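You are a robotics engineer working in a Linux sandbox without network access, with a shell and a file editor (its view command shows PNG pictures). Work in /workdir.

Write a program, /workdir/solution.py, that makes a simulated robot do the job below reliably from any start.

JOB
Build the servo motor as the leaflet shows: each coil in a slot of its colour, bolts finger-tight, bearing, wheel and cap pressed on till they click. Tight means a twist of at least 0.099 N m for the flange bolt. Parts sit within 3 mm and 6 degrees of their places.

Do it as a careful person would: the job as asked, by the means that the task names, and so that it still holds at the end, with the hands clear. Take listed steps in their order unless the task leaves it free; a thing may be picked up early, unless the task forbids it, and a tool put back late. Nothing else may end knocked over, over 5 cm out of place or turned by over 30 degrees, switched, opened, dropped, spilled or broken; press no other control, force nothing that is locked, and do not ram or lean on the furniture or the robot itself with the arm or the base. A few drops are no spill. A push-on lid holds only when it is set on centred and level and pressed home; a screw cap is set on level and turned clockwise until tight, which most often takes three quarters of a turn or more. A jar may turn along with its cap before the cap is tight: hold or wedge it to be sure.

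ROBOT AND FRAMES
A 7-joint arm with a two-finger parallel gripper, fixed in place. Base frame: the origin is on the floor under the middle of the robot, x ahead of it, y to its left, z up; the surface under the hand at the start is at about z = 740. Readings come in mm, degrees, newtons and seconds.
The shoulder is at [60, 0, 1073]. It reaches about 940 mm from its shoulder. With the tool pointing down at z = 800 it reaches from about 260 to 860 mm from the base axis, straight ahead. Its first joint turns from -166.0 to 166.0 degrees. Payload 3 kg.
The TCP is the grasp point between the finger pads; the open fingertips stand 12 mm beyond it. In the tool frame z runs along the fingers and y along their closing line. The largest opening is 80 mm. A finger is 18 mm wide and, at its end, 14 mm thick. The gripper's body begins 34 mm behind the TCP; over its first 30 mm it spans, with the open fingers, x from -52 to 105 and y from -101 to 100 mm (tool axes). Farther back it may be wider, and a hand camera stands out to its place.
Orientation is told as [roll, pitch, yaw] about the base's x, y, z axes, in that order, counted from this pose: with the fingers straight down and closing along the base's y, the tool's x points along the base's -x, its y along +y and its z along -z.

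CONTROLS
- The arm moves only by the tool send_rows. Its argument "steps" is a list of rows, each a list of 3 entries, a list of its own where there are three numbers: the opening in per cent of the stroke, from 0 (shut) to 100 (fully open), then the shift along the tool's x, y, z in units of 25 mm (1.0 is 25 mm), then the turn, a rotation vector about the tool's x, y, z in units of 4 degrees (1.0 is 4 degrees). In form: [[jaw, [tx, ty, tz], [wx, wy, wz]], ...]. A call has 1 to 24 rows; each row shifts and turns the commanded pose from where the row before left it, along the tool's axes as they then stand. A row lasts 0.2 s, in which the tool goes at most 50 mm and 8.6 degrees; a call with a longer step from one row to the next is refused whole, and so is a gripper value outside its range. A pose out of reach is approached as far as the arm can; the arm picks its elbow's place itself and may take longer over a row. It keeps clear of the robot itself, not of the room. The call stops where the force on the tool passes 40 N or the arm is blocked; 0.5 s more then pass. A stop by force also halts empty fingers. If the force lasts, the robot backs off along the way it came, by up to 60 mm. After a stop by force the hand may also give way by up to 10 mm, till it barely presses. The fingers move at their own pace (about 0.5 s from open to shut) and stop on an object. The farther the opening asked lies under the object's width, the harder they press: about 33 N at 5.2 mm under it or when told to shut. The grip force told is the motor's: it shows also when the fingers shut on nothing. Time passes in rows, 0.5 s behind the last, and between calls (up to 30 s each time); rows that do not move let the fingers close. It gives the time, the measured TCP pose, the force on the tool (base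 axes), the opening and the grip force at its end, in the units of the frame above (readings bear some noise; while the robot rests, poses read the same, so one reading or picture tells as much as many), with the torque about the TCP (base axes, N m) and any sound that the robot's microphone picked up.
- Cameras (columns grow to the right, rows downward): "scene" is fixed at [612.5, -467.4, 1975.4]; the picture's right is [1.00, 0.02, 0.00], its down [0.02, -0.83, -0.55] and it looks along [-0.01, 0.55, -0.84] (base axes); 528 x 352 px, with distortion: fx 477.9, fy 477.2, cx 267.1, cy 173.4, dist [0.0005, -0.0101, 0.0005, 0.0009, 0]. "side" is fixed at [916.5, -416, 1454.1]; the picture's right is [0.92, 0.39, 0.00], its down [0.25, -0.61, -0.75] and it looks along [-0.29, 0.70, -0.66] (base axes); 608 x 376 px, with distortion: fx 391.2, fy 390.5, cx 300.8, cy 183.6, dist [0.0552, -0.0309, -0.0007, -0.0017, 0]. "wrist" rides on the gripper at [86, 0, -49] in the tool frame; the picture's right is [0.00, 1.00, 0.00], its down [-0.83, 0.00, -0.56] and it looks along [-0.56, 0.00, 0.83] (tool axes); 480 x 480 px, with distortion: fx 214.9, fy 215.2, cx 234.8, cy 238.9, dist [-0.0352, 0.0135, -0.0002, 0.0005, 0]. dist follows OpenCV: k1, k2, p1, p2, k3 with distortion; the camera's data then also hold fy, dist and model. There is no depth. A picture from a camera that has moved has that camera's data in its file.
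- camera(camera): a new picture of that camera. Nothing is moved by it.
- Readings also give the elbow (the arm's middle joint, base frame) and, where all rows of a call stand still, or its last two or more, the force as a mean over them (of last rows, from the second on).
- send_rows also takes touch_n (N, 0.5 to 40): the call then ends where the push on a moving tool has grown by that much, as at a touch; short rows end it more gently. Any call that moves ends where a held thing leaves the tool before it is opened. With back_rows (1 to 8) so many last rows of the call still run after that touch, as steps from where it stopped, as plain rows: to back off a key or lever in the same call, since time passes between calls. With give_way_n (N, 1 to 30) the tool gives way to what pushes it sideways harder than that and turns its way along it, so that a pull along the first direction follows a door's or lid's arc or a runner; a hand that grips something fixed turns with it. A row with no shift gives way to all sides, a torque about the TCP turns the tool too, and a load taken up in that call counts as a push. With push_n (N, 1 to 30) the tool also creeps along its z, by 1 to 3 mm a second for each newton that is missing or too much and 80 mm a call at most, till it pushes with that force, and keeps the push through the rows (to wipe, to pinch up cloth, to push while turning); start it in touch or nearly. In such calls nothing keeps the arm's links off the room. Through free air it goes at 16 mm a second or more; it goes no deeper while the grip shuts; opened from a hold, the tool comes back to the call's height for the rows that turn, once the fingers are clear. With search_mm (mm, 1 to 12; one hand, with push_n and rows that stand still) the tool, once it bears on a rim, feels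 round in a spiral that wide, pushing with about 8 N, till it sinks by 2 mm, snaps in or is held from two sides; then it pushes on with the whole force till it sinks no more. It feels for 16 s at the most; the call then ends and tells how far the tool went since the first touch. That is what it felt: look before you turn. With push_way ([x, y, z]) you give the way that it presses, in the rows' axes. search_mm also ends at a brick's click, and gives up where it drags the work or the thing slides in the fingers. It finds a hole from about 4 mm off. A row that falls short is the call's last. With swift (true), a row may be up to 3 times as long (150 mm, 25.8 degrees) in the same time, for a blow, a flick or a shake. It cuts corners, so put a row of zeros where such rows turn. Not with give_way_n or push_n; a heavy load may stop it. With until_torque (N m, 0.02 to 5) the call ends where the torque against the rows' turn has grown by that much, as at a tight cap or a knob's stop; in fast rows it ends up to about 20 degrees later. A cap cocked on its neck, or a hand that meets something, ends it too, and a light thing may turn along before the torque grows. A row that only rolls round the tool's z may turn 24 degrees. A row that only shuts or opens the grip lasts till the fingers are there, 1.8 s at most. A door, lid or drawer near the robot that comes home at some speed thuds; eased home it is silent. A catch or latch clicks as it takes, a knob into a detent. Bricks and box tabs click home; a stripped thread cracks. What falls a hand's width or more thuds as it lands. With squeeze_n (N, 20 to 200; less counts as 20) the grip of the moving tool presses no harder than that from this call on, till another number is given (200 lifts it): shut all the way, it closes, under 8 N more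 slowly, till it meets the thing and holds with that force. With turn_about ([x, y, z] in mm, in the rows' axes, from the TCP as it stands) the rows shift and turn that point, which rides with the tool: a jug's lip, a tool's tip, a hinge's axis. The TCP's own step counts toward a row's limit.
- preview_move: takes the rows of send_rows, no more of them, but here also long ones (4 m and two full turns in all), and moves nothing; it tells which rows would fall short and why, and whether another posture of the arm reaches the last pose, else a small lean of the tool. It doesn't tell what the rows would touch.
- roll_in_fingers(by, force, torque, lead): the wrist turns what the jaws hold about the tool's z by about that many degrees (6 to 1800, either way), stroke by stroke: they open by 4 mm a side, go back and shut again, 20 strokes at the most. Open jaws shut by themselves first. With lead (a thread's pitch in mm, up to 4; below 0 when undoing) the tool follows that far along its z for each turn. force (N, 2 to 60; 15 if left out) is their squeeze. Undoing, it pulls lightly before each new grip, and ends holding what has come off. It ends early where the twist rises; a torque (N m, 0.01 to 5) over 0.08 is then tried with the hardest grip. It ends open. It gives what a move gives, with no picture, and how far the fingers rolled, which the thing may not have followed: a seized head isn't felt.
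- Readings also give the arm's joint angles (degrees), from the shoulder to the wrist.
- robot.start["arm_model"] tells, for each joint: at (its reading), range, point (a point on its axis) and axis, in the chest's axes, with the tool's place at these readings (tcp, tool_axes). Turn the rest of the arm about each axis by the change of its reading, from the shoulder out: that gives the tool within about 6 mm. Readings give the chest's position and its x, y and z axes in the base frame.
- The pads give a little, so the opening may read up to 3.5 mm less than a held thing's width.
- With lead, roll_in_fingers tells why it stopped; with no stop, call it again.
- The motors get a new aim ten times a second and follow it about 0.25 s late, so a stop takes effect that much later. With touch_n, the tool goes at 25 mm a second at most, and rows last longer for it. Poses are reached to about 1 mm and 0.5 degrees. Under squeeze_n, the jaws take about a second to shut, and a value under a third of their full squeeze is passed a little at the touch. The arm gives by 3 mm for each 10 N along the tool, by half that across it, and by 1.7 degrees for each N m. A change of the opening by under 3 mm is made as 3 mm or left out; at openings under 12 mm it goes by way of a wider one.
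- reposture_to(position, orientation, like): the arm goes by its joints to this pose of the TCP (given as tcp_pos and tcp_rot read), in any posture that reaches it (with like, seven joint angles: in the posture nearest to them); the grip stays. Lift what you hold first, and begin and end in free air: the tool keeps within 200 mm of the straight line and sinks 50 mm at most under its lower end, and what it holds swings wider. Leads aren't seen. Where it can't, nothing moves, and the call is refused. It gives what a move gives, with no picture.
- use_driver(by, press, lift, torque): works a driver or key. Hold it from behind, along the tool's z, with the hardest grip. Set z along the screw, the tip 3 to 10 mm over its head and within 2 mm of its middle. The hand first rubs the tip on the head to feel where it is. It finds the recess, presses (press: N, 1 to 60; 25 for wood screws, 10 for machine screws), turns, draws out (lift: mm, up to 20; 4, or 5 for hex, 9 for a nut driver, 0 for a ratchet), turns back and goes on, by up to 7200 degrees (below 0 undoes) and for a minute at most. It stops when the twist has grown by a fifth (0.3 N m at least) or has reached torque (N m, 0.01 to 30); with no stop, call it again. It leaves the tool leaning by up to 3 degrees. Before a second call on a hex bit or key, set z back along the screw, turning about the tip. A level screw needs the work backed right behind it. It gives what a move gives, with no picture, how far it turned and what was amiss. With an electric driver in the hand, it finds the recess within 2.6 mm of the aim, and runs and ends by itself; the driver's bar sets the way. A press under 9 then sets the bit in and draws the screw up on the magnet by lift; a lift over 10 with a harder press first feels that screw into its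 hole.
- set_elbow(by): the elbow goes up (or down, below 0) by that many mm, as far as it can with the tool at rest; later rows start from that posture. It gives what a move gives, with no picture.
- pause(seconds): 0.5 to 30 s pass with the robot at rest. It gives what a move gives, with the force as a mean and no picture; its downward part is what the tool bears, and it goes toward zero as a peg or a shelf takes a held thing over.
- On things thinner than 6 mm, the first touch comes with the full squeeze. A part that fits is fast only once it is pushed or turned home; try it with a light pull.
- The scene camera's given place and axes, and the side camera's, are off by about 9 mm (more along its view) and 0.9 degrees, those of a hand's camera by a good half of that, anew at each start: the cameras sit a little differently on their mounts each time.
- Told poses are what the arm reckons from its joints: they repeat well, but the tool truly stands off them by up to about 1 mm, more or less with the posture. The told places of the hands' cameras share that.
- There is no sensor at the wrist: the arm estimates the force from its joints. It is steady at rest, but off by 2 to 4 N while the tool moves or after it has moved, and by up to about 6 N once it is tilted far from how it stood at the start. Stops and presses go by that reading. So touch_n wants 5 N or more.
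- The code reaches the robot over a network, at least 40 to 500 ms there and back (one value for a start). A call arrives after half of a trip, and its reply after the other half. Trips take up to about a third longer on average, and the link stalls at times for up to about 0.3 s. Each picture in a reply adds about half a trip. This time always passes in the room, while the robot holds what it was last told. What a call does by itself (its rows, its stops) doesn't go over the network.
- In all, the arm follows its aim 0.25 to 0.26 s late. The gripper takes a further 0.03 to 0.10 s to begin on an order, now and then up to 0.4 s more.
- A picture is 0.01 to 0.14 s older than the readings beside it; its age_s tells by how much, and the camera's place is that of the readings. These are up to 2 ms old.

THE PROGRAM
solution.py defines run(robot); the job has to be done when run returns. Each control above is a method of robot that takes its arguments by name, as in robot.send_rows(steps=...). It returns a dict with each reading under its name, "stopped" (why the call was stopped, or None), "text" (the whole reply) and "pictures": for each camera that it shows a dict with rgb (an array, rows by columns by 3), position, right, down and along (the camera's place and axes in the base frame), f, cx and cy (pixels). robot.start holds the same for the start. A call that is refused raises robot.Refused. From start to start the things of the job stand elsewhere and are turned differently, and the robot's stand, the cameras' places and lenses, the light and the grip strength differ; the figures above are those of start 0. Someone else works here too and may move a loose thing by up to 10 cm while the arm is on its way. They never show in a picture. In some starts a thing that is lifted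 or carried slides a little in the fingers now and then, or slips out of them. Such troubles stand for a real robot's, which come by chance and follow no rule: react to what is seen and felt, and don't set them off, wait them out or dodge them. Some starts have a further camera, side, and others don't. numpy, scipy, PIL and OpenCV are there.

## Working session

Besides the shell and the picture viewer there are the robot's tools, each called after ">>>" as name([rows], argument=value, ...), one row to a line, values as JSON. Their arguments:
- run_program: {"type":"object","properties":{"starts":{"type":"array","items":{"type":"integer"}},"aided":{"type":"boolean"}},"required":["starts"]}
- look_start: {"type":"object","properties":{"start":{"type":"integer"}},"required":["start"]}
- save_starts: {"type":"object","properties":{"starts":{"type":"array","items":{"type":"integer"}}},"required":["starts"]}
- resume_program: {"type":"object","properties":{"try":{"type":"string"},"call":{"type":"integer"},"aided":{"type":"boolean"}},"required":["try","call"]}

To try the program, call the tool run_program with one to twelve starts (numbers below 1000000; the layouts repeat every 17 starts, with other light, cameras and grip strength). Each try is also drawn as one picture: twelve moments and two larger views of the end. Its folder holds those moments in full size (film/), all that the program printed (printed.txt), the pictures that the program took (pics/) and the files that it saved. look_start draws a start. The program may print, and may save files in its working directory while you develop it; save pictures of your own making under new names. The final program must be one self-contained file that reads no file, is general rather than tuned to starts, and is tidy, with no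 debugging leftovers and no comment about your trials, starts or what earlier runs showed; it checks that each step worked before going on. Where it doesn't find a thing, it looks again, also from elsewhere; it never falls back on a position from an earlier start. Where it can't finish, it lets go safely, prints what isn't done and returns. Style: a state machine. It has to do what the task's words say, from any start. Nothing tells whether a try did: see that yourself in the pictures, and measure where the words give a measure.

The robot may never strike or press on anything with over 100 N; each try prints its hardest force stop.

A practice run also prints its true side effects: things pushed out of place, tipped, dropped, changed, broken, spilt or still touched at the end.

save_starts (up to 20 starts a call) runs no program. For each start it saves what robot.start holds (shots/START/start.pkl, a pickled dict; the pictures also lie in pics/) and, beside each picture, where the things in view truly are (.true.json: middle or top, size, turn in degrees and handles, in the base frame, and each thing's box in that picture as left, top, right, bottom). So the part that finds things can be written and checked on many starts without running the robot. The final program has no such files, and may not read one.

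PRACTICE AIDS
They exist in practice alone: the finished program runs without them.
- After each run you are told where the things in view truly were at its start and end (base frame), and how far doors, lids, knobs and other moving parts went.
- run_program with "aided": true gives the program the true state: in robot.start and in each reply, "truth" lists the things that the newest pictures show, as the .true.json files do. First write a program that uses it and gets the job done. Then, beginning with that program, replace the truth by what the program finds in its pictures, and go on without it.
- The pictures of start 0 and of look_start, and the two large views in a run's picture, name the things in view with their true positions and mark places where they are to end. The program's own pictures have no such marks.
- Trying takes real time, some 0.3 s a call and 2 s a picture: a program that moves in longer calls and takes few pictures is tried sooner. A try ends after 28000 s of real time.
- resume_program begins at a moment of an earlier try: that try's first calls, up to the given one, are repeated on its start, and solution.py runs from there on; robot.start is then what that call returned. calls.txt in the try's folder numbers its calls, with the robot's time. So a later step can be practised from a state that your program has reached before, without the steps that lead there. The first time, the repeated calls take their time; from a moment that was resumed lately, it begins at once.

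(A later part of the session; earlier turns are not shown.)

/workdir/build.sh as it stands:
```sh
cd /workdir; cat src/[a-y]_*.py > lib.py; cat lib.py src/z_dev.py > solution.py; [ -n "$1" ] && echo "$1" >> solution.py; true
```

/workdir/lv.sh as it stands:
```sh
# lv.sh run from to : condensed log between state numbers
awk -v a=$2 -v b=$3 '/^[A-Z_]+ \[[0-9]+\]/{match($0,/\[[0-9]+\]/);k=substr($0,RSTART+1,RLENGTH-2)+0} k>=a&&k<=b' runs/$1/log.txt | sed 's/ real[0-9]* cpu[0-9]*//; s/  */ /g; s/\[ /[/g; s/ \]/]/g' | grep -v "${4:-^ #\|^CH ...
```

```bash
cd /workdir; cat src/k_plan.py; cat src/d_models.py src/d_hand.py
```

```text
# ----------------------------------------------------------------------------------------------------------- planning

STEEPEST = 64.0
STAND_OFF = 75.0
TRAVEL_GAP = 25.0
STROKES, BRINK = (45.0, 80.0), 90.0
Stop = namedtuple('Stop', 'pose joints opening cost')
"""A pose of the tool, a posture that reaches it, the opening that fits in there, and how awkward it is."""
Plan = namedtuple('Plan', 'grip pick goal place cost')


def squared(hold, grip):
    """A thing's pose in the tool once the pads have centred it and laid it flat against them."""
    grasp = hold @ grip.pose
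    lean = np.cross(grasp[:3, 1], Y)
    about = grasp[:3, 3]
    return shift(about * [1, 0, 1]) @ turn(unit(lean), angle_between(grasp[:3, 1], Y)) @ shift(-about) @ hold


class Planner:
    """Finds grips, viewpoints and ways for the arm that keep clear of the things on the bench."""

    def __init__(self, kinematics):
        self.kinematics, self.dead_ends = kinematics, []

    def link_gaps(self, joints, things, floor=TABLE):
        tools, points, _ = self.kinematics.forward(joints)
        forearm = points[:, 3:4] + np.linspace(0, 1, 6)[:, None] * (points[:, 4:5] - points[:, 3:4])
        balls = np.concatenate([carry(tools, WRIST_BALLS[:, :3]), forearm], 1)
        distances = np.minimum(gaps(balls, things, 110.0), balls[..., 2] - floor)
        return (distances - np.r_[WRIST_BALLS[:, 3], [FOREARM_RADIUS] * 6]).min(1)

    @staticmethod
    def crowding(poses, openings, things, spare):
        """How tight it is around the hand; endless where it has not even so much room to spare."""
        fingers, out = carry(poses, finger_points(openings)), np.full(len(poses), np.inf)
        finger_gap = gaps(fingers, things, 12.0 + spare).min(1) - spare
        free = (finger_gap > 0.6) & (fingers[..., 2].min(1) > TABLE + 0.9 + spare)
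        palm = carry(poses[free], PALM_POINTS)
        palm_gap = np.minimum(gaps(palm, things, 25.0 + spare), palm[..., 2] - TABLE).min(1) - spare
        out[free] = np.where(palm_gap > 3, 6 * np.exp(-finger_gap[free] / 2.5) + 12 * np.exp(-palm_gap / 6), np.inf)
        return out

    def appraise(self, poses, openings, things, spare=0.0, corridor=True):
        """How awkward poses of the tool are, with their ways in and out, and postures for them."""
        kinematics, openings = self.kinematics, np.broadcast_to(openings, len(poses))
        slant, joints = angle_between(poses[:, :3, 2], -Z), np.zeros((len(poses), 7))
        cost = np.where(slant < STEEPEST - 10 * min(spare, 0), (slant / 30) ** 2, np.inf)
        ways = [poses] + [poses @ shift(0, 0, -back) for back in (25, 55) * corridor]
        for i, way in enumerate(ways + [shift(30 * Z) @ poses] * corridor):
            left = np.flatnonzero(np.isfinite(cost))
            for some in np.array_split(left, len(left) // 200 + 1):
                cost[some] += self.crowding(way[some], openings[some], things, spare) * (0.2 if i else 1)
        left = np.flatnonzero(np.isfinite(cost))
        if len(left):
            joints[left], reached = kinematics.solve(poses[left])
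            slack = kinematics.slack(joints[left])
            for way in [poses @ shift(0, 0, -STAND_OFF), shift(60 * Z) @ poses] * corridor:
                raised, also = kinematics.solve(way[left], joints[left], settle=False, rounds=8)
                reached, slack = reached & also, np.minimum(slack, kinematics.slack(raised))
            room = np.minimum(self.link_gaps(joints[left], things) - spare, 40)
            strain = 6 * np.exp(-slack / 8) + 8 * np.exp(-np.maximum(room, 0) / 10) + kinematics.stretch(joints[left])
            strain += sum(40 * ramp(abs(joints[left] - end).max(1), 35, 10) for end in self.dead_ends)
            cost[left] += np.where(reached & (slack > 4) & (room > 5) & np.isfinite(strain), strain, np.inf)
        return cost, joints

    def picks(self, thing, grips, things, skews):
        """For each grip, the best way to come at a thing with it."""
        turns = turns_of(thing.model)[:1 if thing.model.period == 0 and 8 < thing.tilt < 172 else None]
        tools = levelled(thing) @ turns[:, None] @ np.array([grip.pose for grip in grips])
        lean, twist = skews.T.reshape(2, -1, 1, 1, 1)
        tools = nudge(tools, 0, lean * unit(np.cross(tools[..., :3, 1], Z)) + twist * Z)
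        tools, skew = tools.reshape(-1, len(grips), 4, 4), np.repeat(abs(skews).sum(1), len(turns))[:, None]
        widths = [grip.width for grip in grips] / np.cos(np.radians(skew)) + 18 * np.tan(np.radians(skew))
        best = [Stop(None, None, 0, np.inf)] * len(grips)
        for extra, play in ((0, 16), (1.5, 10), (4, 6)):
            extras = np.where(widths + play < 83, extra + 0.4 * skew, np.inf)
            tried, joints = extras < [stop.cost for stop in best], np.zeros((*widths.shape, 7))
            cost = np.where(tried, extras, np.inf)
            more, joints[tried] = self.appraise(tools[tried], (widths + play)[tried], things)
            cost[tried] += more
            for j, i in enumerate(cost.argmin(0)):
                if cost[i, j] < best[j].cost:
                    best[j] = Stop(tools[i, j], joints[i, j], widths[i, j] + play, cost[i, j])
        return best

    def places(self, grip, goals, extras, things, near=None):
        """The best of the goals to bring a thing to that is held with a grip, and the way to stand there.

        Once the arm is under way, near a given posture, it makes do with a little less room.
        """
        opening = min(grip.width + 6, 80)
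        cost, joints = self.appraise(goals @ grip.pose, opening, things, 0.0 if near is None else -0.8)
        cost += extras + (0 if near is None else length(joints - near) / 40)
        i = cost.argmin()
        return goals[i], Stop(goals[i] @ grip.pose, joints[i], opening, cost[i])

    def plan(self, thing, goals, extras, things, final):
        """The best way to take a thing to one of the goals, or None."""
        grips = [grip for grip in grips_for(thing.model) if grip.final or not final]
        picks, best = self.picks(thing, grips, things, skews_for(thing.model, final)), Plan(None, None, None, None, np.inf)
        for grip, pick in sorted(zip(grips, picks), key=lambda pair: pair[0].cost + pair[1].cost):
            if grip.cost + pick.cost < best.cost:
                goal, place = self.places(grip, goals, extras, things)
                if grip.cost + pick.cost + place.cost < best.cost:
                    best = Plan(grip, pick, goal, place, grip.cost + pick.cost + place.cost)
        return best if best.grip else None

    def rake(self, thing, bench):
        """A stop for the shut fingers behind a thing, and the way to draw it from there into the open; or None."""
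        things, shell = bench.things(thing), carry(thing.pose, thing.model.shell[::5])
        ways = np.concatenate([stroke * heading(np.arange(0, 360, 20)) for stroke in STROKES])
        place = thing.middle * [1, 1, 0] + TABLE * Z
        snags = gaps(shell + (ways[:, None] * spread(0, 1, 0.1)[:, None])[:, :, None], things, 5.0).min((1, 2))
        gain = bench.openness(place + ways, thing) - bench.openness(place[None], thing)
        gain[(snags < min(gaps(shell, things, 5.0).min(), 0) - 1) | (bench.margin(place + ways) < BRINK)] = 0
        ends = carry(thing.pose, np.outer((0.5, 0.15, 0.9), thing.model.height * Z)) * [1, 1, 0] + shell[:, 2].min() * Z
        way, end, back, level, yaw, tilt = grid(np.argsort(-gain)[:8], range(3), (18, 24, 31, 40), (2.5, 11),
                                                range(0, 360, 45), (0, 25, 45)).T
        gain, ways = gain[way.astype(int)], ways[way.astype(int)]
        tips = ends[end.astype(int)] - back[:, None] * unit(ways) + (level + 9 * np.sin(np.radians(tilt)))[:, None] * Z
        tools = shift(tips) @ turn(Z, bearing_of(ways) + yaw) @ turn(Y, tilt) @ shift(FINGERTIP * Z) @ DOWN
        bite = -np.min([thing.distance(carry(shift(along * unit(ways)) @ tools, FINGER_POINTS[::3]), 1.0).min(1)
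                        for along in (5, 9, 13, 17)], 0)
        cost = np.where((bite > 1.5) & (gain > 8), 4 * (end > 0) - 0.25 * gain - 3 * np.minimum(bite, 4), np.inf)
        for share in (1, 0.66, 0.33, 0):
            left = np.flatnonzero(np.isfinite(cost))
            more, joints = self.appraise(shift(share * ways[left]) @ tools[left], 0, things + [thing] * (not share),
                                         corridor=not share)
            cost[left] += more / 3
        if not np.isfinite(cost.min()):
            return None
        i = cost[left].argmin()
        return Stop(tools[left[i]], joints[i], 0, cost.min()), ways[left[i]]

    def viewpoint(self, points, things, screens, near, distance, eyes):
        """A stop from which the camera sees the points, near a posture but not near the given eyes; or None."""
        middle, choices = points.mean(0), grid(np.arange(0, 360, 30), (-30, -12, 8), (distance, distance + 60))
        cameras = (shift(middle) @ turn(Z, choices[:, 0]) @ turn(Y, choices[:, 1]) @ DOWN
                   @ pose(CAMERA_MOUNT[:3, :3], -choices[:, 2:] * CAMERA_MOUNT[:3, 2]))
        poses = cameras @ inverse(CAMERA_MOUNT)
        cost, joints = self.appraise(poses, 80, things, spare=22.0, corridor=False)
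        cost += length(joints - near) / 40 + (choices[:, 2] - distance) / 20
        for i in np.flatnonzero(np.isfinite(cost)):
            eye = cameras[i, :3, 3]
            hidden = np.any([thing.cast(eye, unit(points - eye)) < length(points - eye) - 1 for thing in screens], 0)
            cost[i] += 20 * hidden.mean() + sum(12 * ramp(angle_between(eye - middle, other - middle), 42, 15)
                                                for other in eyes)
        i = cost.argmin()
        return Stop(poses[i], joints[i], 80, cost[i]) if np.isfinite(cost[i]) else None

    def course(self, corners, start, end):
        """Postures and poses, a row apart, on the way by the joints through the corners from one pose to another."""
        steps = np.linspace(0, len(corners) - 1, 120)
        joints = np.transpose([np.interp(steps, np.arange(len(corners)), joint) for joint in np.transpose(corners)])
        poses, share = self.kinematics.forward(joints)[0], steps[:, None] / steps[-1]
        first, last = np.concatenate(difference(poses[0], start)), np.concatenate(difference(poses[-1], end))
        poses = nudge(poses, *np.split(first + share * (last - first), 2, 1))
        move, spin = difference(poses[:-1], poses[1:])
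        effort = np.r_[0, np.cumsum(np.maximum(length(move) / 44, length(spin) / 7.0) + 1e-6)]
        marks = np.interp(np.linspace(0, effort[-1], int(effort[-1]) + 2), effort, np.arange(len(effort)))
        before = np.minimum(marks.astype(int), len(move) - 1)
        rest = (marks - before)[:, None]
        return joints[before], nudge(poses[before], rest * move[before], rest * spin[before])

    def raised(self, joints, height):
        tool = self.kinematics.forward(joints[None])[0]
        out = (tool[0, :3, 3] - self.kinematics.shoulder) * [1, 1, 0]
        goal = shift(height * (Z - 0.5 * unit(out) * ramp(length(out), 550, 750))) @ tool
        return self.kinematics.solve(goal, joints, settle=False, rounds=10)[0][0]

    def route(self, joints, start, stop, opening, load, things):
        """The lowest way to a stop that keeps the hand and its load clear of everything."""
        points = np.concatenate([finger_points(opening)[::3], PALM_POINTS[::2], load])
        best, heights = (-np.inf, None), grid(*[(0, 50, 110, 180, 260)] * 2)
        for up, down in heights[np.argsort(heights.sum(1), kind='stable')]:
            corners = [self.raised(end, height) for end, height in ((joints, up), (stop.joints, down)) if height]
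            postures, poses = self.course([joints, *corners, stop.joints], start, stop.pose)
            swept = carry(np.concatenate([poses, nudge(poses[:-1], *np.divide(difference(poses[:-1], poses[1:]), 2))]),
                          points)
            room = np.minimum(gaps(swept, things, 30.0), swept[..., 2] - TABLE - 45).min(1)
            room[:len(poses)] = np.minimum(room[:len(poses)], self.link_gaps(postures, things))
            wanted = np.min([room[end] - 1 + 0.2 * length(swept - swept[end]).min(1) for end in (0, len(poses) - 1)], 0)
            margin = (room - np.minimum(wanted, TRAVEL_GAP)).min()
            best = max(best, (margin, (postures, poses)), key=lambda option: option[0])
            if margin >= 0:
                break
        return best[1]


# --------------------------------------------------------------------------------------------------------- the things

LUG_RADIUS = 65.7
LUG_PLACES = LUG_RADIUS * heading(np.arange(45, 360, 90))


def coil_model(colour):
    pieces = [wedge(-7.5, 4, 8, 12.3, 3, 53, COPPER), wedge(4, 10.5, 13.2, 15.5, 45, 61, colour)]
    pieces += [wedge(-10.5, -7.5, 8.3, 9.1, *span) for span in ((0, 10, colour), (10, 45, MIRROR), (45, 56, colour))]
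    pieces += [wedge(4, 10.5, 13.2, 15.5, *span) for span in ((0, 10, colour), (10, 45, MIRROR))]
    return Model(COLOUR_NAMES[colour] + ' coil', pieces, 360, 2.0)


COILS = {colour: coil_model(colour) for colour in COLOUR_NAMES}
RING = Model('busbar ring', [Round(40.5, 0, 13.5, LOOSE, 27)], 0, 3.0, weight=0.68)
ROTOR = Model('rotor', [Round(6, 0, 46, GREY), Round(15.8, 33.5, 43, GREY), Round(25, 46, 81, GREY),
                        Round(8, 81, 108, GREY), Round(6, 108, 127, GREY), Round(4, 127, 141, GREY)], 0, 2.5, shiny=True)
BEARING = Model('bearing', [Round(15.8, 0, 9.5, GREY, 13), Round(13, 0, 9.4, DARK, 9, rims=''),
                            Round(9, 0, 9.5, GREY, 6.2)], 0, 1.8, shiny=True)
REAR = Model('rear housing', [Round(56.3, 0, 37, GREY, rims='t'), Round(62, 0, 30, GREY, 50, rims=''),
                              Round(22, 37, 52, GREY, 6.5)]
             + [Round(9, 0, 37, GREY, 4.5, at) for at in LUG_PLACES], 90, 3.0)
BOLT = Model('bolt', [Round(3.7, 0, 22, LOOSE), Round(3.7, 22, 47, LOOSE), Round(7.8, 47, 49, LOOSE),
                      Round(6.8, 49, 57, LOOSE)], 0, 1.5)
WHEEL = Model('wheel', [Round(13.9, 0, 8.8, LOOSE, 3.9)], 0, 1.8, weight=0.68)
CAP = Model('cap', [Round(25.9, 0, 32.5, RED), Round(24.3, 32.5, 34.5, RED, rims='t')], 0, 3.0, weight=0.75)

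HOUSING = Model('housing', [block(-90, 90, -90, 90, 0, 9, GREY), block(-70, 70, -70, 70, 39, 49, GREY),
                            Round(53.5, 49, 95, GREY, 51, rims='t'), Round(58, 49, 91, GREY, 53, rims=''),
                            Round(62.3, 49, 83, GREY, 57, rims=''), Round(25.5, 49, 60, GREY, 16.5, rims='t'),
                            Round(16.5, 39, 49.5, GREY, 7, rims='t')]
                + [Round(9, 49, 91, GREY, 3.6, at, 't') for at in LUG_PLACES]
                + [Round(7, 9, 54, GREY, at=at, rims='') for at in grid([-60, 60], [-60, 60])]
                + [Round(7, 9, 15, GREY, at=at, rims='t') for at in grid([-80, 80], [-80, 80])], 90, 4.0)
TRAY = Model('tray', [block(-107, 107, -99.5, 99.5, 0, 3.5, GREY, 'b')]
             + [block(*wall, 0, 11.5, GREY, 't') for wall in ((-107, 107, -99.5, -97), (-107, 107, 97, 99.5),
                                                            (-107, -104.5, -99, 99), (104.5, 107, -99, 99))], 180, 5.0)
RACK = Model('rack', [block(-92, 92, -16, 16, 0, 3, CREAM)], 180, 4.0)
POST = Model('rack post', [Round(11, 0, 29.5, CREAM, 4.2, rims='t')], 0, 2.5)
STAND = Model('rotor stand', [block(-34, 34, -34, 34, 0, 3, CREAM), Round(22, 3, 39, CREAM, 6.75, rims='t')], 90, 3.0)
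LEAFLET = Model('leaflet', [Prism([(0, 0), (1, 0), (156, 270), (155, 270)], 0, 420, CREAM),
                            Prism([(4, 0), (200, 0), (158, 268)], 0, 420, MIRROR, rims='')], 360, 7.0)


# ----------------------------------------------------------------------------------------------------------- the hand

CAMERA_MOUNT = pose(np.transpose([[0, 1, 0], [-0.8269, 0, -0.5623], [-0.5623, 0, 0.8269]]), (86, 0, -48))
FINGERTIP = 12.0
FINGER_SECTIONS = np.array([[12, 9, 0, 14], [-8, 9, 0, 17], [-22, 10.5, 8, 26], [-35, 10.5, 0, 26]])
"""A finger's cross-sections: level, half width, and how far its inner and outer faces are behind the pad."""


def finger_corners(opening, side):
    return np.array([[[x, side * (opening / 2 + y), level] for x, y in
                      ((-half, inner), (half, inner), (half, outer), (-half, outer))]
                     for level, half, inner, outer in FINGER_SECTIONS])


def hand_outlines(opening):
    """The corners of the convex pieces of the hand that show in its camera's pictures."""
    yield grid([-18, 20], [-101, 101], [-34, -45])
    for side in (-1, 1):
        corners = finger_corners(opening, side)
        for i in range(len(corners) - 1):
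            yield corners[i:i + 2].reshape(-1, 3)


def skin(corners, step):
    """Points all over a box-like piece, which is given by its corners as a 2 x 2 x 2 block."""
    corners = np.reshape(corners, (2, 2, 2, 3)).astype(float)
    counts = [np.ceil(length(np.diff(corners, axis=axis)).max() / step) + 1 for axis in range(3)]
    lattice = ndimage.zoom(corners, np.r_[np.divide(counts, 2), 1], order=1, mode='nearest')
    outside = np.ones(lattice.shape[:3], bool)
    outside[1:-1, 1:-1, 1:-1] = False
    return lattice[outside]


def bar(profile, half, step):
    return skin([[x, y, z] for x, z in profile for y in (-half, half)], step)


FINGER_POINTS = np.concatenate([skin(finger_corners(0, side)[i:i + 2, [0, 1, 3, 2]], step)
                                for side in (-1, 1) for i, step in enumerate((3.4, 6, 7))])
FINGER_WAYS = np.repeat([-Y, Y], len(FINGER_POINTS) // 2, 0)
PALM_POINTS = np.concatenate([bar([(-18, -34), (18, -34), (-25, -95), (25, -95)], 101, 11),
                              bar([(-52, -45), (-28, -45), (-52, -82), (-28, -82)], 18, 10),
                              bar([(76, -62), (97, -49), (90, -82), (108, -68)], 14, 10),
                              bar([(25, -82), (78, -64), (30, -100), (86, -80)], 14, 14)])
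WRIST_BALLS = np.array([[0, 0, -135, 52], [0, -70, -132, 42], [0, 75, -125, 32], [0, 0, -190, 50], [0, 0, -245, 50.0]])
FOREARM_RADIUS = 68.0


def finger_points(opening):
    return FINGER_POINTS + np.multiply.outer(np.divide(opening, 2), FINGER_WAYS)
```

```bash
cd /workdir; cat src/i_world.py src/h_search.py
```

```text
# ---------------------------------------------------------------------------------------------------------- the bench

def directions(count):
    """Directions spread evenly over all ways."""
    level = spread(-1, 1, 2 / count)
    return heading(137.508 * np.arange(len(level))) * np.sqrt(1 - level ** 2)[:, None] + level[:, None] * Z


def frozen(rows):
    return tuple(tuple(float(v) for v in row) for row in unit(np.array(rows, float)))


STANDING = frozen([Z])
ANYHOW = frozen(directions(110))
LEANING = frozen([(np.sin(a), 0, np.cos(a)) for a in np.radians(np.arange(15, 166, 15))])
RESTS = {HOUSING: [STANDING], TRAY: [STANDING], RACK: [STANDING], POST: [STANDING], STAND: [STANDING],
         LEAFLET: [frozen([Y])], REAR: [STANDING], RING: [STANDING, LEANING[:3]], BEARING: [STANDING, LEANING[:6]],
         WHEEL: [STANDING, LEANING[:6]], CAP: [frozen([Z, X]), LEANING[:5]],
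         ROTOR: [frozen([Z, X, (1, 0, 0.41), (1, 0, -0.36)])],
         BOLT: [frozen([(1, 0, 0.08), -Z]), frozen([(1, 0, -0.3), (1, 0, 0.4)])],
         **{coil: [frozen([Z, X, -X, (0.35, 1, 0), (0.35, -1, 0)]), ANYHOW] for coil in COILS.values()}}
"""For each model, which of its directions may point up: first as it rests by itself, then as it may lean."""
FIXTURES = {HOUSING: 1, LEAFLET: 1, TRAY: 1, RACK: 1, STAND: 1, POST: 4}
AROUND_BOLT = np.concatenate([grid([0], [-13, 13], spread(0, 44, 8)), grid([0], [-17, 17], [52]), grid([0], [0], [-9, 68])])
PLAUSIBLE = 0.25
RANGE, REACH = 1080.0, 980.0


def overlap(thing, others):
    """The share of a thing that lies within any of the others or under the bench's top."""
    points = carry(thing.pose, thing.model.points - 1.5 * thing.model.normals)
    return np.any([other.distance(points, 1.0) < 0 for other in others] + [points[:, 2] < TABLE - 3], 0).mean()


class Bench:
    """What stands where."""

    def __init__(self, base):
        self.base, self.fixed, self.loose, self.fitted = base, [], [], []
        self.outline, self.bare, self.mistakes = None, None, []

    def the(self, model):
        return next((thing for thing in self.things() if thing.model is model), None)

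    def things(self, *but):
        return [thing for thing in self.fixed + self.fitted + self.loose if thing not in but]

    def margin(self, points):
        """How far points are inside the bench's edge."""
        return -self.outline.distance(points * [1, 1, 0])

    @staticmethod
    def ground(places, things):
        """The places, set on top of whichever of the things stands there."""
        eye = places.mean(0) + 1e5 * Z
        rays, out = unit(places * [1, 1, 0] + TABLE * Z - eye), places * [1, 1, 0] + TABLE * Z
        for thing in things:
            out[:, 2] = np.maximum(out[:, 2], eye[2] + rays[:, 2] * thing.cast(eye, rays))
        return out

    def trace_outline(self, views):
        stack = Stack(views, [], shift(self.base), (2 * RANGE, 2 * RANGE))
        patches, _ = ndimage.label(ndimage.binary_opening(stack.level(0)[..., MAT] > 128, np.ones((5, 5))))
        patch = patches == 1 + np.bincount(patches.ravel())[1:].argmax()
        self.bare = stack.places((ndimage.distance_transform_edt(patch) * CELL > 40)
                                 & (np.indices(patch.shape) % 8 == 0).all(0))
        mat = stack.places(patch)
        mat = mat[length(mat - self.base) < RANGE, :2].astype(np.float32)
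        self.outline = Prism(cv2.approxPolyDP(cv2.convexHull(mat), 4, True)[:, 0], -1e4, 1e4, MAT)

    def stack(self, views, around):
        """The views laid over each other above the whole bench, or else around a place and from its level up."""
        if around is not None:
            return Stack(views, self.things(), shift(around), (440, 440))
        middle, sides, angle = cv2.minAreaRect(self.outline.corners[:, :2].astype(np.float32))
        return Stack(views, self.things(), shift(*middle, TABLE) @ turn(Z, angle), np.add(sides, 80))

    def supports(self, *but):
        return self.things(self.the(LEAFLET), *but)

    def seeds(self, stack, model):
        """Places on the bench over which the model's middle might be."""
        loose = np.max([stack.level(k)[..., LOOSE] for k in (1, 4) + (27,) * (model is ROTOR)], 0) > 110
        colour = next((c for c in COLOUR_NAMES if c in model.colours), None)
        if colour is not None:
            loose = np.max([stack.level(k)[..., colour] for k in (2, 6, 11, 15, 18)], 0) > 100
        within = 24 if colour is not None else 30 if model is RING else 6
        places = stack.places(cv2.distanceTransform(np.uint8(~loose), cv2.DIST_L2, 3) * CELL < within)
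        places = places[::2 if model.radius > 100 else 1]
        places = places[self.margin(places) > (-150 if model is LEAFLET else 0)]
        places = places[length(places - self.base) < (RANGE + 150 if model is LEAFLET else REACH)]
        places = places[gaps(places, [thing for thing in self.fixed if thing.model is LEAFLET], 9.0) > 3]
        places = self.ground(places, self.supports()) if len(places) else places
        return places[abs(places[:, 2] - stack.frame[2, 3] - 7.5) < 8.5]

    def is_borne(self, thing):
        """Whether a thing has something under it."""
        points = carry(thing.pose, thing.model.shell[::3])
        return (points - self.ground(points, self.supports(thing)))[:, 2].min() < 5

    def candidates(self, stack, views, model, count):
        """Poses of the model that the stack suggests, on the mat or on something, fitted to the views and rated."""
        seeds, others, out = self.seeds(stack, model), self.things(), []
        raised = seeds[:, 2] > stack.frame[2, 3] + 1
        for (tier, ups), some in itertools.product(enumerate(RESTS[model]), (seeds[~raised], seeds[raised])):
            found = stack.search(model, ups, some[::3 if ups is ANYHOW else 1]) if len(some) else []
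            for thing in itertools.islice((thing for thing in found if overlap(thing, others) < 0.3), count):
                seen = best_views(thing, views, others)
                doubt = (3, 3, 2, 10, 10, 10) if tier else (3, 3, 1, 0.01, 0.01, 10)
                grope(thing, seen[:4], others, doubt)
                fit(thing, seen, others, doubt)
                thing.score = (rate(thing, seen, others) or 0) * (0.93 if tier else 1)
                if model is BOLT and thing.score > 0.6 * PLAUSIBLE:
                    thing.score += 0.15 * stack.share(MAT, carry(levelled(thing), AROUND_BOLT)) ** 2
                    thing.score -= 0.7 * max(rate(Thing(model, thing.pose @ shift(along * Z)), seen, others) or 0
                                             for along in (-60, 60))
                thing.score -= 0.1 * sum(model is other.model and length(thing.middle - other.middle) < 15
                                         for other in self.mistakes)
                out += [thing] * int(model in FIXTURES or self.is_borne(thing))
        return sorted(out, key=lambda thing: -thing.score)

    def find(self, stack, views, model, wanted):
        """Adds up to so many things of a model to the bench, and tells how many."""
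        found = 0
        for thing in self.candidates(stack, views, model, 4 + 2 * wanted):
            if found < wanted and thing.score > 0.9 * PLAUSIBLE and overlap(thing, self.things()) < 0.12:
                found += 1
                (self.fixed if model in FIXTURES else self.loose).append(thing)
                if model not in FIXTURES and model is not BOLT:
                    self.confirm(thing, best_views(thing, views, self.things(thing)))
        return found

    def find_fixtures(self, views):
        """Begins afresh, with the things that stay where they are."""
        self.fixed, self.loose = [], []
        self.trace_outline(views)
        stack = self.stack(views, None)
        for model, count in FIXTURES.items():
            self.find(stack, views, model, count)

    def rested(self, thing, eye):
        """The nearest pose in which a thing would rest by itself, on the same line of sight."""
        at, ground = levelled(thing), self.ground(thing.middle[None], self.supports(*self.loose))[0, 2]
        up = max(RESTS[thing.model][0], key=lambda up: at[2, :3] @ up)
        level = shift(thing.middle) @ upright(at[:3, :3] @ up) @ shift(-thing.middle) @ at
        drop, sight = carry(level, thing.model.shell)[:, 2].min() - ground, unit(eye - thing.middle)
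        return shift(-drop * sight / max(sight[2], 0.5)) @ level

    def leans(self, thing):
        move, spin = difference(levelled(thing), self.rested(thing, thing.middle + Z))
        return length(spin) > 3 or abs(move[2]) > 3

    def confirm(self, thing, views):
        """Fits a loose thing to new views, at rest and freely, and tells how well they bear it out.

        It is not likely to reach into other things, nor to lean where there is nothing to lean on.
        """
        others, model = self.things(thing), thing.model

        def trial(start, doubt, worth):
            out = Thing(model, start)
            grope(out, views, others, doubt)
            fit(out, views, others, doubt)
            out.score, points = rate(out, views, others), carry(out.pose, model.shell)
            room = gaps(points, others, 9.0).min()
            worth *= 1 - 0.5 * ramp(-min(room, points[:, 2].min() - TABLE), 1.5, 4.5)
            return worth * (out.score or 0) * (0.7 if room > 6 and self.leans(out) else 1), out

        def best():
            return max(trials, key=lambda pair: pair[0])[1]

        def turned(start, axis, angle):
            return start @ shift(model.middle) @ turn(axis, angle) @ shift(-model.middle)

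        if not views:
            return None
        flips = [] if thing.tilt < 8 or model in (RING, BEARING, WHEEL) else [X, Y, Z] if model.period else [X]
        starts = [thing.pose] + [turned(thing.pose, axis, 180) for axis in flips]
        trials = [trial(start, (3, 3, 3, 7, 7, 8), 0.96 if i else 1.0) for i, start in enumerate(starts)]
        trials += [trial(self.rested(guess, views[-1].eye), (4, 4, 0.1, 0.1, 0.1, 8), 1.15) for guess in (thing, best())]
        if self.leans(best()) or (best().score or 0) < 1.5 * PLAUSIBLE:
            trials += [trial(turned(start, way, 14), (4, 4, 4, 9, 9, 12), 0.95) for start in starts for way in (X, Y, -X, -Y)]
            trials += [trial(self.rested(best(), views[-1].eye), (4, 4, 0.1, 0.1, 0.1, 8), 1.15)]
        if (best().score or 0) > 0.8 * PLAUSIBLE:
            thing.pose, thing.score = best().pose, best().score
        return best().score

    def take_stock(self, views, wanted, around=None):
        """Strikes the loose things that the views do not bear out, and looks in them for all that are missing."""
        for thing in list(self.loose):
            close = [view for view in best_views(thing, views, self.things(thing), 4)
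                     if length(view.eye - thing.middle) < 420]
            if len(close) > 1 and (self.confirm(thing, close) or 1) < 0.7 * PLAUSIBLE:
                self.loose.remove(thing)
        for group in ([REAR, CAP, RING, ROTOR, *COILS.values()], [BEARING, WHEEL, BOLT]):
            found = True
            while found:
                missing = wanted - Counter(thing.model for thing in self.loose)
                models = [model for model in group if missing[model]]
                stack = self.stack(views, around) if models else None
                found = sum(self.find(stack, views, model, missing[model]) for model in models)

    def openness(self, places, thing):
        """How good places on the bench are for a thing: with room all round, and within easy reach."""
        room = np.min([gaps(places + level * Z, self.things(thing), 110.0) for level in (2, 40)], 0)
        off = abs(length(places - self.base) - 530)
        return np.minimum(room, self.margin(places)) - 0.15 * off - np.maximum(off - 110, 0)

    def free_spots(self, thing, count=3):
        """Open places of bare mat, not far from a thing."""
        worth, spots = self.openness(self.bare, thing) - 0.04 * length(self.bare - thing.middle), []
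        for _ in range(count):
            spots.append(self.bare[worth.argmax()])
            worth[length(self.bare - spots[-1]) < 70] = -np.inf
        return np.array(spots)


def read_slots(housing, views, others):
    """The directions of the nine slots in the housing's axes, and their colours, from the marks on its rim."""
    angles = np.arange(360)
    points = carry(housing.pose, 56 * heading(angles) + 91.3 * Z)
    total, weight = np.zeros((360, 3)), np.full((360, 1), 1e-12)
    for view in views:
        pixels, depth = view.project(points)
        worth = (view.sees(points, [housing, *others]) / depth ** 3)[:, None]
        total, weight = total + worth * sample(view.features()[0], pixels)[:, :3], weight + worth
    marks = ndimage.uniform_filter1d(total / weight, 13, 0, mode='wrap')
    slots = max((angles[phase::40] for phase in range(0, 40, 10)), key=lambda slots: marks[slots].max(1).sum())
    _, shares = linear_sum_assignment(np.repeat(marks[slots], 3, 1), maximize=True)
    return list(zip(slots, shares // 3))


# ---------------------------------------------------------------------------------------------------------- searching

CELL, LEVEL, LEVELS, EDGE_WAYS = 2.0, 3.0, 37, 6
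CHANNELS = MAT + 1 + EDGE_WAYS


class Stack:
    """The views laid over each other on level planes above the bench.

    What truly lies on a plane shows sharp there. Each cell holds its colours and its edges, by direction.
    """

    def __init__(self, views, things, frame, sides):
        self.frame = frame @ shift(-sides[0] / 2, -sides[1] / 2, 0)
        self.size = int(sides[0] / CELL), int(sides[1] / CELL)
        self.cells = np.zeros((LEVELS, self.size[1], self.size[0], CHANNELS), np.uint8)
        self.filled, self.sources = set(), []
        places = carry(self.frame, grid(spread(0, sides[0], 20), spread(0, sides[1], 20), [0]))
        for view in views:
            if view.covers(places).any():
                rays = view.rays(grid(np.arange(0, view.size[1], 2), np.arange(0, view.size[0], 2))[:, ::-1] + 0.5)
                reach = np.min([thing.cast(view.eye, rays) for thing in things] + [np.full(len(rays), 1e4)], 0)
                floor, weight = (cv2.resize(values.reshape(view.size[1] // 2, -1).astype(np.float32), view.size,
                                            interpolation=cv2.INTER_NEAREST)
                                 for values in (view.eye[2] + reach * rays[:, 2], np.maximum(-rays[:, 2], 0) ** 4))
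                for thing in things:
                    for pixel in view.project(carry(thing.pose, visible_contours(thing, view, things)[0]))[0]:
                        cv2.circle(weight, pixel.round().astype(int), 2, 0, -1)
                weight *= view.clear * (300 / max(view.eye[2] - TABLE, 100)) ** 2
                self.sources.append((view, floor, np.dstack([view.rgb * weight[..., None], weight])))

    def level(self, k):
        if k not in self.filled:
            self.filled.add(k)
            origin, total = self.frame[:3, 3] + k * LEVEL * Z, np.zeros((*self.size[::-1], 4), np.float32)
            for view, floor, image in self.sources:
                if view.eye[2] > origin[2] + 20:
                    warp = view.lens @ view.camera[:3, :3].T @ np.c_[CELL * self.frame[:3, :2], origin - view.eye]
                    shown = cv2.copyTo(image, (floor < origin[2] + 2.5).view(np.uint8))
                    total += cv2.warpPerspective(shown, warp, self.size, flags=cv2.INTER_LINEAR | cv2.WARP_INVERSE_MAP)
            mean, known = total[..., :3] / (total[..., 3:] + 1e-6), total[..., 3:] > 0.01
            xx, xy, yy = cv2.split(cv2.GaussianBlur(slopes(mean, 0.5), (0, 0), 0.6))
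            edges = [np.sqrt(np.maximum((yy - xx) * np.cos(2 * a) - 2 * xy * np.sin(2 * a), 0))
                     for a in np.arange(EDGE_WAYS, dtype=np.float32) * np.pi / EDGE_WAYS]
            inside = cv2.erode(known.view(np.uint8), np.ones((5, 5), np.uint8))[..., None]
            self.cells[k, ..., :MAT + 1] = classify(mean) * known
            self.cells[k, ..., MAT + 1:] = 255 * ramp(np.dstack(edges), 0.1, 0.9) * inside
        return self.cells[k]

    def places(self, mask):
        return carry(self.frame, CELL * np.argwhere(mask)[:, ::-1] @ np.eye(2, 3))

    def share(self, channel, points):
        """How much of a channel shows at points on the bench."""
        return sample(self.level(0)[..., channel], carry(inverse(self.frame), points)[:, :2] / CELL).mean() / 255

    def offsets(self, points, channels):
        steps = np.round(points / [CELL, CELL, LEVEL]).astype(np.int32)
        return ((steps[..., 2] * self.size[1] + steps[..., 1]) * self.size[0] + steps[..., 0]) * CHANNELS + channels

    def search(self, model, ups, seeds):
        """Yields the likeliest poses of a model that rests on one of the seeds with one of its 'ups' pointing up."""
        poses, points, channels = templates(model, ups)
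        seeds = carry(inverse(self.frame), seeds)
        for k in np.unique(np.add.outer(np.unique((points[..., 2] / LEVEL).round()), (0, 1, 2, 3))):
            self.level(int(k))
        offsets, starts, flat = self.offsets(points, channels), self.offsets(seeds, 0), self.cells.reshape(-1)

        def total(ways, spots, columns):
            return sum(flat.take(column[ways] + starts[spots], mode='clip').astype(np.int32) for column in columns)

        def leading(sums, keep):
            return np.argpartition(sums, -keep)[-keep:] if len(sums) > keep else np.arange(len(sums))

        first = [leading(total(way, slice(None), offsets.T[:12]), 200000 // len(poses)) for way in range(len(poses))]
        ways, spots = np.repeat(np.arange(len(poses)), len(first[0])), np.concatenate(first)
        kept = leading(total(ways, spots, offsets.T[:36]), 20000)
        ways, spots = ways[kept], spots[kept]
        sums, out = total(ways, spots, offsets.T), []
        while len(out) < 100 and sums.any():
            i = sums.argmax()
            out.append(Thing(model, self.frame @ shift(seeds[spots[i]]) @ poses[ways[i]]))
            facing = poses[:, :3, 2 if model.period == 0 else 0:3]
            alike = (facing * facing[ways[i]]).sum(1).min(1) > 0.85
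            rivals = sum(length(thing.middle - out[-1].middle) < 0.6 * model.radius for thing in out)
            sums[(length(seeds[spots] - seeds[spots[i]]) < 0.5 * model.radius) & (alike[ways] | (rivals >= 5))] = 0
            yield Thing(model, out[-1].pose)


def upright(up):
    """The least turn that brings a direction to point up."""
    axis = np.cross(up, Z)
    return turn(unit(axis) if length(axis) > 1e-6 else X, angle_between(np.array(up, float), Z))


def resting(model, up):
    """The pose of a model that rests on the ground over the origin with one of its directions pointing up."""
    lean = upright(np.array(up, float))
    return shift(-(lean[:3, :3] @ model.middle) * [1, 1, 0] - Z * carry(lean, model.shell)[:, 2].min()) @ lean


@functools.lru_cache(maxsize=None)
def templates(model, ups):
    """Resting poses of a model over the origin, with points that show from above and the channel that each wants."""
    random, out = np.random.default_rng(0), []
    for up in ups:
        thing = Thing(model, resting(model, up))
        eye, axes = 2000 * Z, thing.pose[:3, :3]

        def showing(points):
            return (thing.cast(eye, unit(points - eye)) > length(points - eye)) & (points[:, 2] < (LEVELS - 4) * LEVEL)

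        edges, ways, outs = model.contours(carry(inverse(thing.pose), eye[None])[0])
        edges, ways, faces = carry(thing.pose, edges), ways @ axes.T, carry(thing.pose, model.points)
        sharp = random.choice(np.flatnonzero(showing(edges + 0.3 * outs @ axes.T) & (abs(ways[:, 2]) < 0.8)), 64)
        plain = random.choice(np.flatnonzero(showing(faces + 0.5 * Z) & (model.normals @ axes[2] > 0.3)), 36)
        beside = np.concatenate([edges[sharp] + side * unit(np.cross(ways[sharp], Z)) for side in (-5, 5)])
        beside = random.choice(beside[np.isinf(thing.cast(eye, unit(beside - eye)))], 24)
        points, order = np.r_[edges[sharp], faces[plain], beside], random.permutation(124)
        period = model.period if abs(up[2]) == 1 else 360
        for yaw in spread(0, period, min(18, np.degrees(4.5 / model.radius))):
            channels = MAT + 1 + np.round((bearing_of(ways[sharp]) + yaw) / 180 * EDGE_WAYS).astype(int) % EDGE_WAYS
            out.append(((turn(Z, yaw) @ thing.pose)[None], carry(turn(Z, yaw), points)[None, order],
                        np.r_[channels, model.colours[plain], [MAT] * 24][None, order]))
    return joined(out)
```

```bash
cd /workdir; cat callno.py; python3 callno.py 014_start74 28; sh lv.sh 014_start74 26 46 | cut -c1-200 | head -70
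```

```text
"callno.py run state -> the call number to resume from"
import sys,re
L=open(f'/workdir/runs/{sys.argv[1]}/log.txt').read();L=L[:re.search(rf'^[A-Z_]+ \[{sys.argv[2]}\]',L,re.M).start()]
print(len(re.findall(r'^   (#|pic)',L,re.M)))
94
INSPECT [29] red coil [628.5 88.2 750.1] yaw-79.3 tilt90.0 s0.66
 pic 31 true [630.0, 87.0, 750.0] yaw180.0 tilt90
 pic 32 true [630.0, 87.0, 750.0] yaw180.0 tilt90
 confirm red coil [1.2 -0.6 0.1] tilt90 0.69
PREPARE [30] red coil [629.7 87.6 750.2] yaw84.3 tilt90.0 s0.69
 plan home=False w61 grip22.0 pick0.5/0 open77 place0.5/0 [626.3 8.1 750.5]
 pic 33 true [630.0, 87.0, 750.0] yaw180.0 tilt90
 confirm red coil [0. -0.1 -0.] tilt90 0.69
 pic 34 true [631.0, 86.0, 810.0] yaw-17.0 tilt90
 inhand [0.3 0. 0.6] [0.1 -0.7 0.1] s0.56 [629.2 86.7 809.6] tilt90.2
 pic 35 true [629.0, 88.0, 784.0] yaw-92.0 tilt90
 inhand [-0.3 0. 0.1] [0.1 -0.1 0.2] s0.50 [627.4 88.7 783.5] tilt90.1
INSPECT [37] red coil [628.5 88.1 749.5] yaw-30.4 tilt90.2 s0.69
 pic 36 true [630.0, 87.0, 750.0] yaw-180.0 tilt90
 pic 37 true [630.0, 87.0, 750.0] yaw-180.0 tilt90
 confirm red coil [1.3 -1.2 0.7] tilt90 0.64
PREPARE [38] red coil [629.8 86.9 750.2] yaw145.3 tilt89.9 s0.64
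 plan home=False w61 grip22.0 pick0.5/0 open77 place0.5/0 [626.3 8.1 750.5]
 pic 38 true [630.0, 87.0, 750.0] yaw-180.0 tilt90
 confirm red coil [-0.1 -0. -0.1] tilt90 0.67
 TROUBLE [' ~~~~~~~~~~~~~~~^^', ' File "solution.py", line 1558, in watch_load']
RECOVER [41] red coil [630.1 86.9 810.5] yaw20.4 tilt90.1 s0.67
LOSE [42] red coil [630.1 86.9 810.5] yaw20.4 tilt90.1 s0.67
SEARCH [43]
 pic 39 
 pic 40 
 pic 41 
 pic 42 
 confirm rear housing [0.1 -0. 0.3] tilt0 0.55
 confirm cap [0.2 0.1 -0.1] tilt0 0.66
 confirm bearing [0.2 -0.4 -0.1] tilt0 0.21
 rear housing[687. 297. 766.]t0s0.55 cap[405. 138. 757.]t0s0.66 busbar ring[413. 361. 747.]t0s0.79 rotor[518. 179. 811.]t0s0.56 red coil[101. 838. 770.]t0s0.54 yellow coi
INSPECT [45] red coil [644.7 87.6 750.1] yaw-155.9 tilt90.0 s0.63
 pic 43 true [645.0, 88.0, 750.0] yaw-153.0 tilt90
 pic 44 true [645.0, 88.0, 750.0] yaw-153.0 tilt90
 confirm red coil [0.2 -0.2 0.2] tilt90 0.62
PREPARE [46] red coil [644.9 87.5 750.3] yaw133.6 tilt89.9 s0.62
 plan home=False w61 grip22.0 pick0.5/0 open77 place0.5/0 [626.3 8.1 750.5]
```

```bash
cd /workdir; sh build.sh "RESUME=('014_start74',28)
def DEV(J): only(J,1)"; tail -3 solution.py
```

```text
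def DEV(J): pass
RESUME=('014_start74',28)
def DEV(J): only(J,1)
```

>>> resume_program(try="014_start74", call=94, aided=true)

```text
start 74: the program ran to its end; ended at 377 s after 87 calls; force stops 0; side effects: none; picture: runs/016_start74/film.png
truly, at the start (base frame, mm): red coil middle [120.0, 571.0, 774.0], turned -105.0 degrees; yellow coil middle [191.0, 417.0, 765.0], turned -154.0 degrees; blue coil middle [113.0, 459.0, 771.0], turned -13.0 degrees; red coil middle [-97.0, 673.0, 771.0], turned -177.0 degrees; yellow coil middle [-11.0, 783.0, 771.0], turned -172.0 degrees; blue coil middle [236.0, 757.0, 771.0], turned 169.0 degrees; red coil middle [101.0, 838.0, 771.0], turned 1.0 degrees; yellow coil middle [185.0, 736.0, 751.0], turned 145.0 degrees; blue coil middle [294.0, 614.0, 771.0], turned 82.0 degrees; servo rotor middle [517.0, 179.0, 810.0], turned 170.0 degrees; busbar ring middle [413.0, 361.0, 747.0], turned 12.0 degrees; rear housing middle [687.0, 297.0, 766.0], turned -66.0 degrees; sealed bearing middle [417.0, 220.0, 745.0], turned -41.0 degrees; flange bolt middle [333.0, 270.0, 746.0], turned -119.0 degrees; flange bolt middle [3.0, 510.0, 746.0], turned -162.0 degrees; flange bolt middle [486.0, 497.0, 746.0], turned -121.0 degrees
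truly, at the end (base frame, mm): red coil middle [287.0, 438.0, 823.0], turned -145.0 degrees; yellow coil middle [191.0, 417.0, 765.0], turned -154.0 degrees; blue coil middle [113.0, 459.0, 771.0], turned -13.0 degrees; red coil middle [352.0, 444.0, 823.0], turned -25.0 degrees; yellow coil middle [-11.0, 783.0, 771.0], turned -172.0 degrees; blue coil middle [236.0, 757.0, 771.0], turned 169.0 degrees; red coil middle [101.0, 838.0, 771.0], turned 1.0 degrees; yellow coil middle [185.0, 736.0, 751.0], turned 145.0 degrees; blue coil middle [294.0, 614.0, 771.0], turned 82.0 degrees; servo rotor middle [517.0, 179.0, 810.0], turned 170.0 degrees; busbar ring middle [413.0, 361.0, 747.0], turned 12.0 degrees; rear housing middle [687.0, 297.0, 766.0], turned -66.0 degrees; sealed bearing middle [417.0, 220.0, 745.0], turned -41.0 degrees; flange bolt middle [333.0, 270.0, 746.0], turned -119.0 degrees; flange bolt middle [3.0, 510.0, 746.0], turned -162.0 degrees; flange bolt middle [486.0, 497.0, 746.0], turned -121.0 degrees
```

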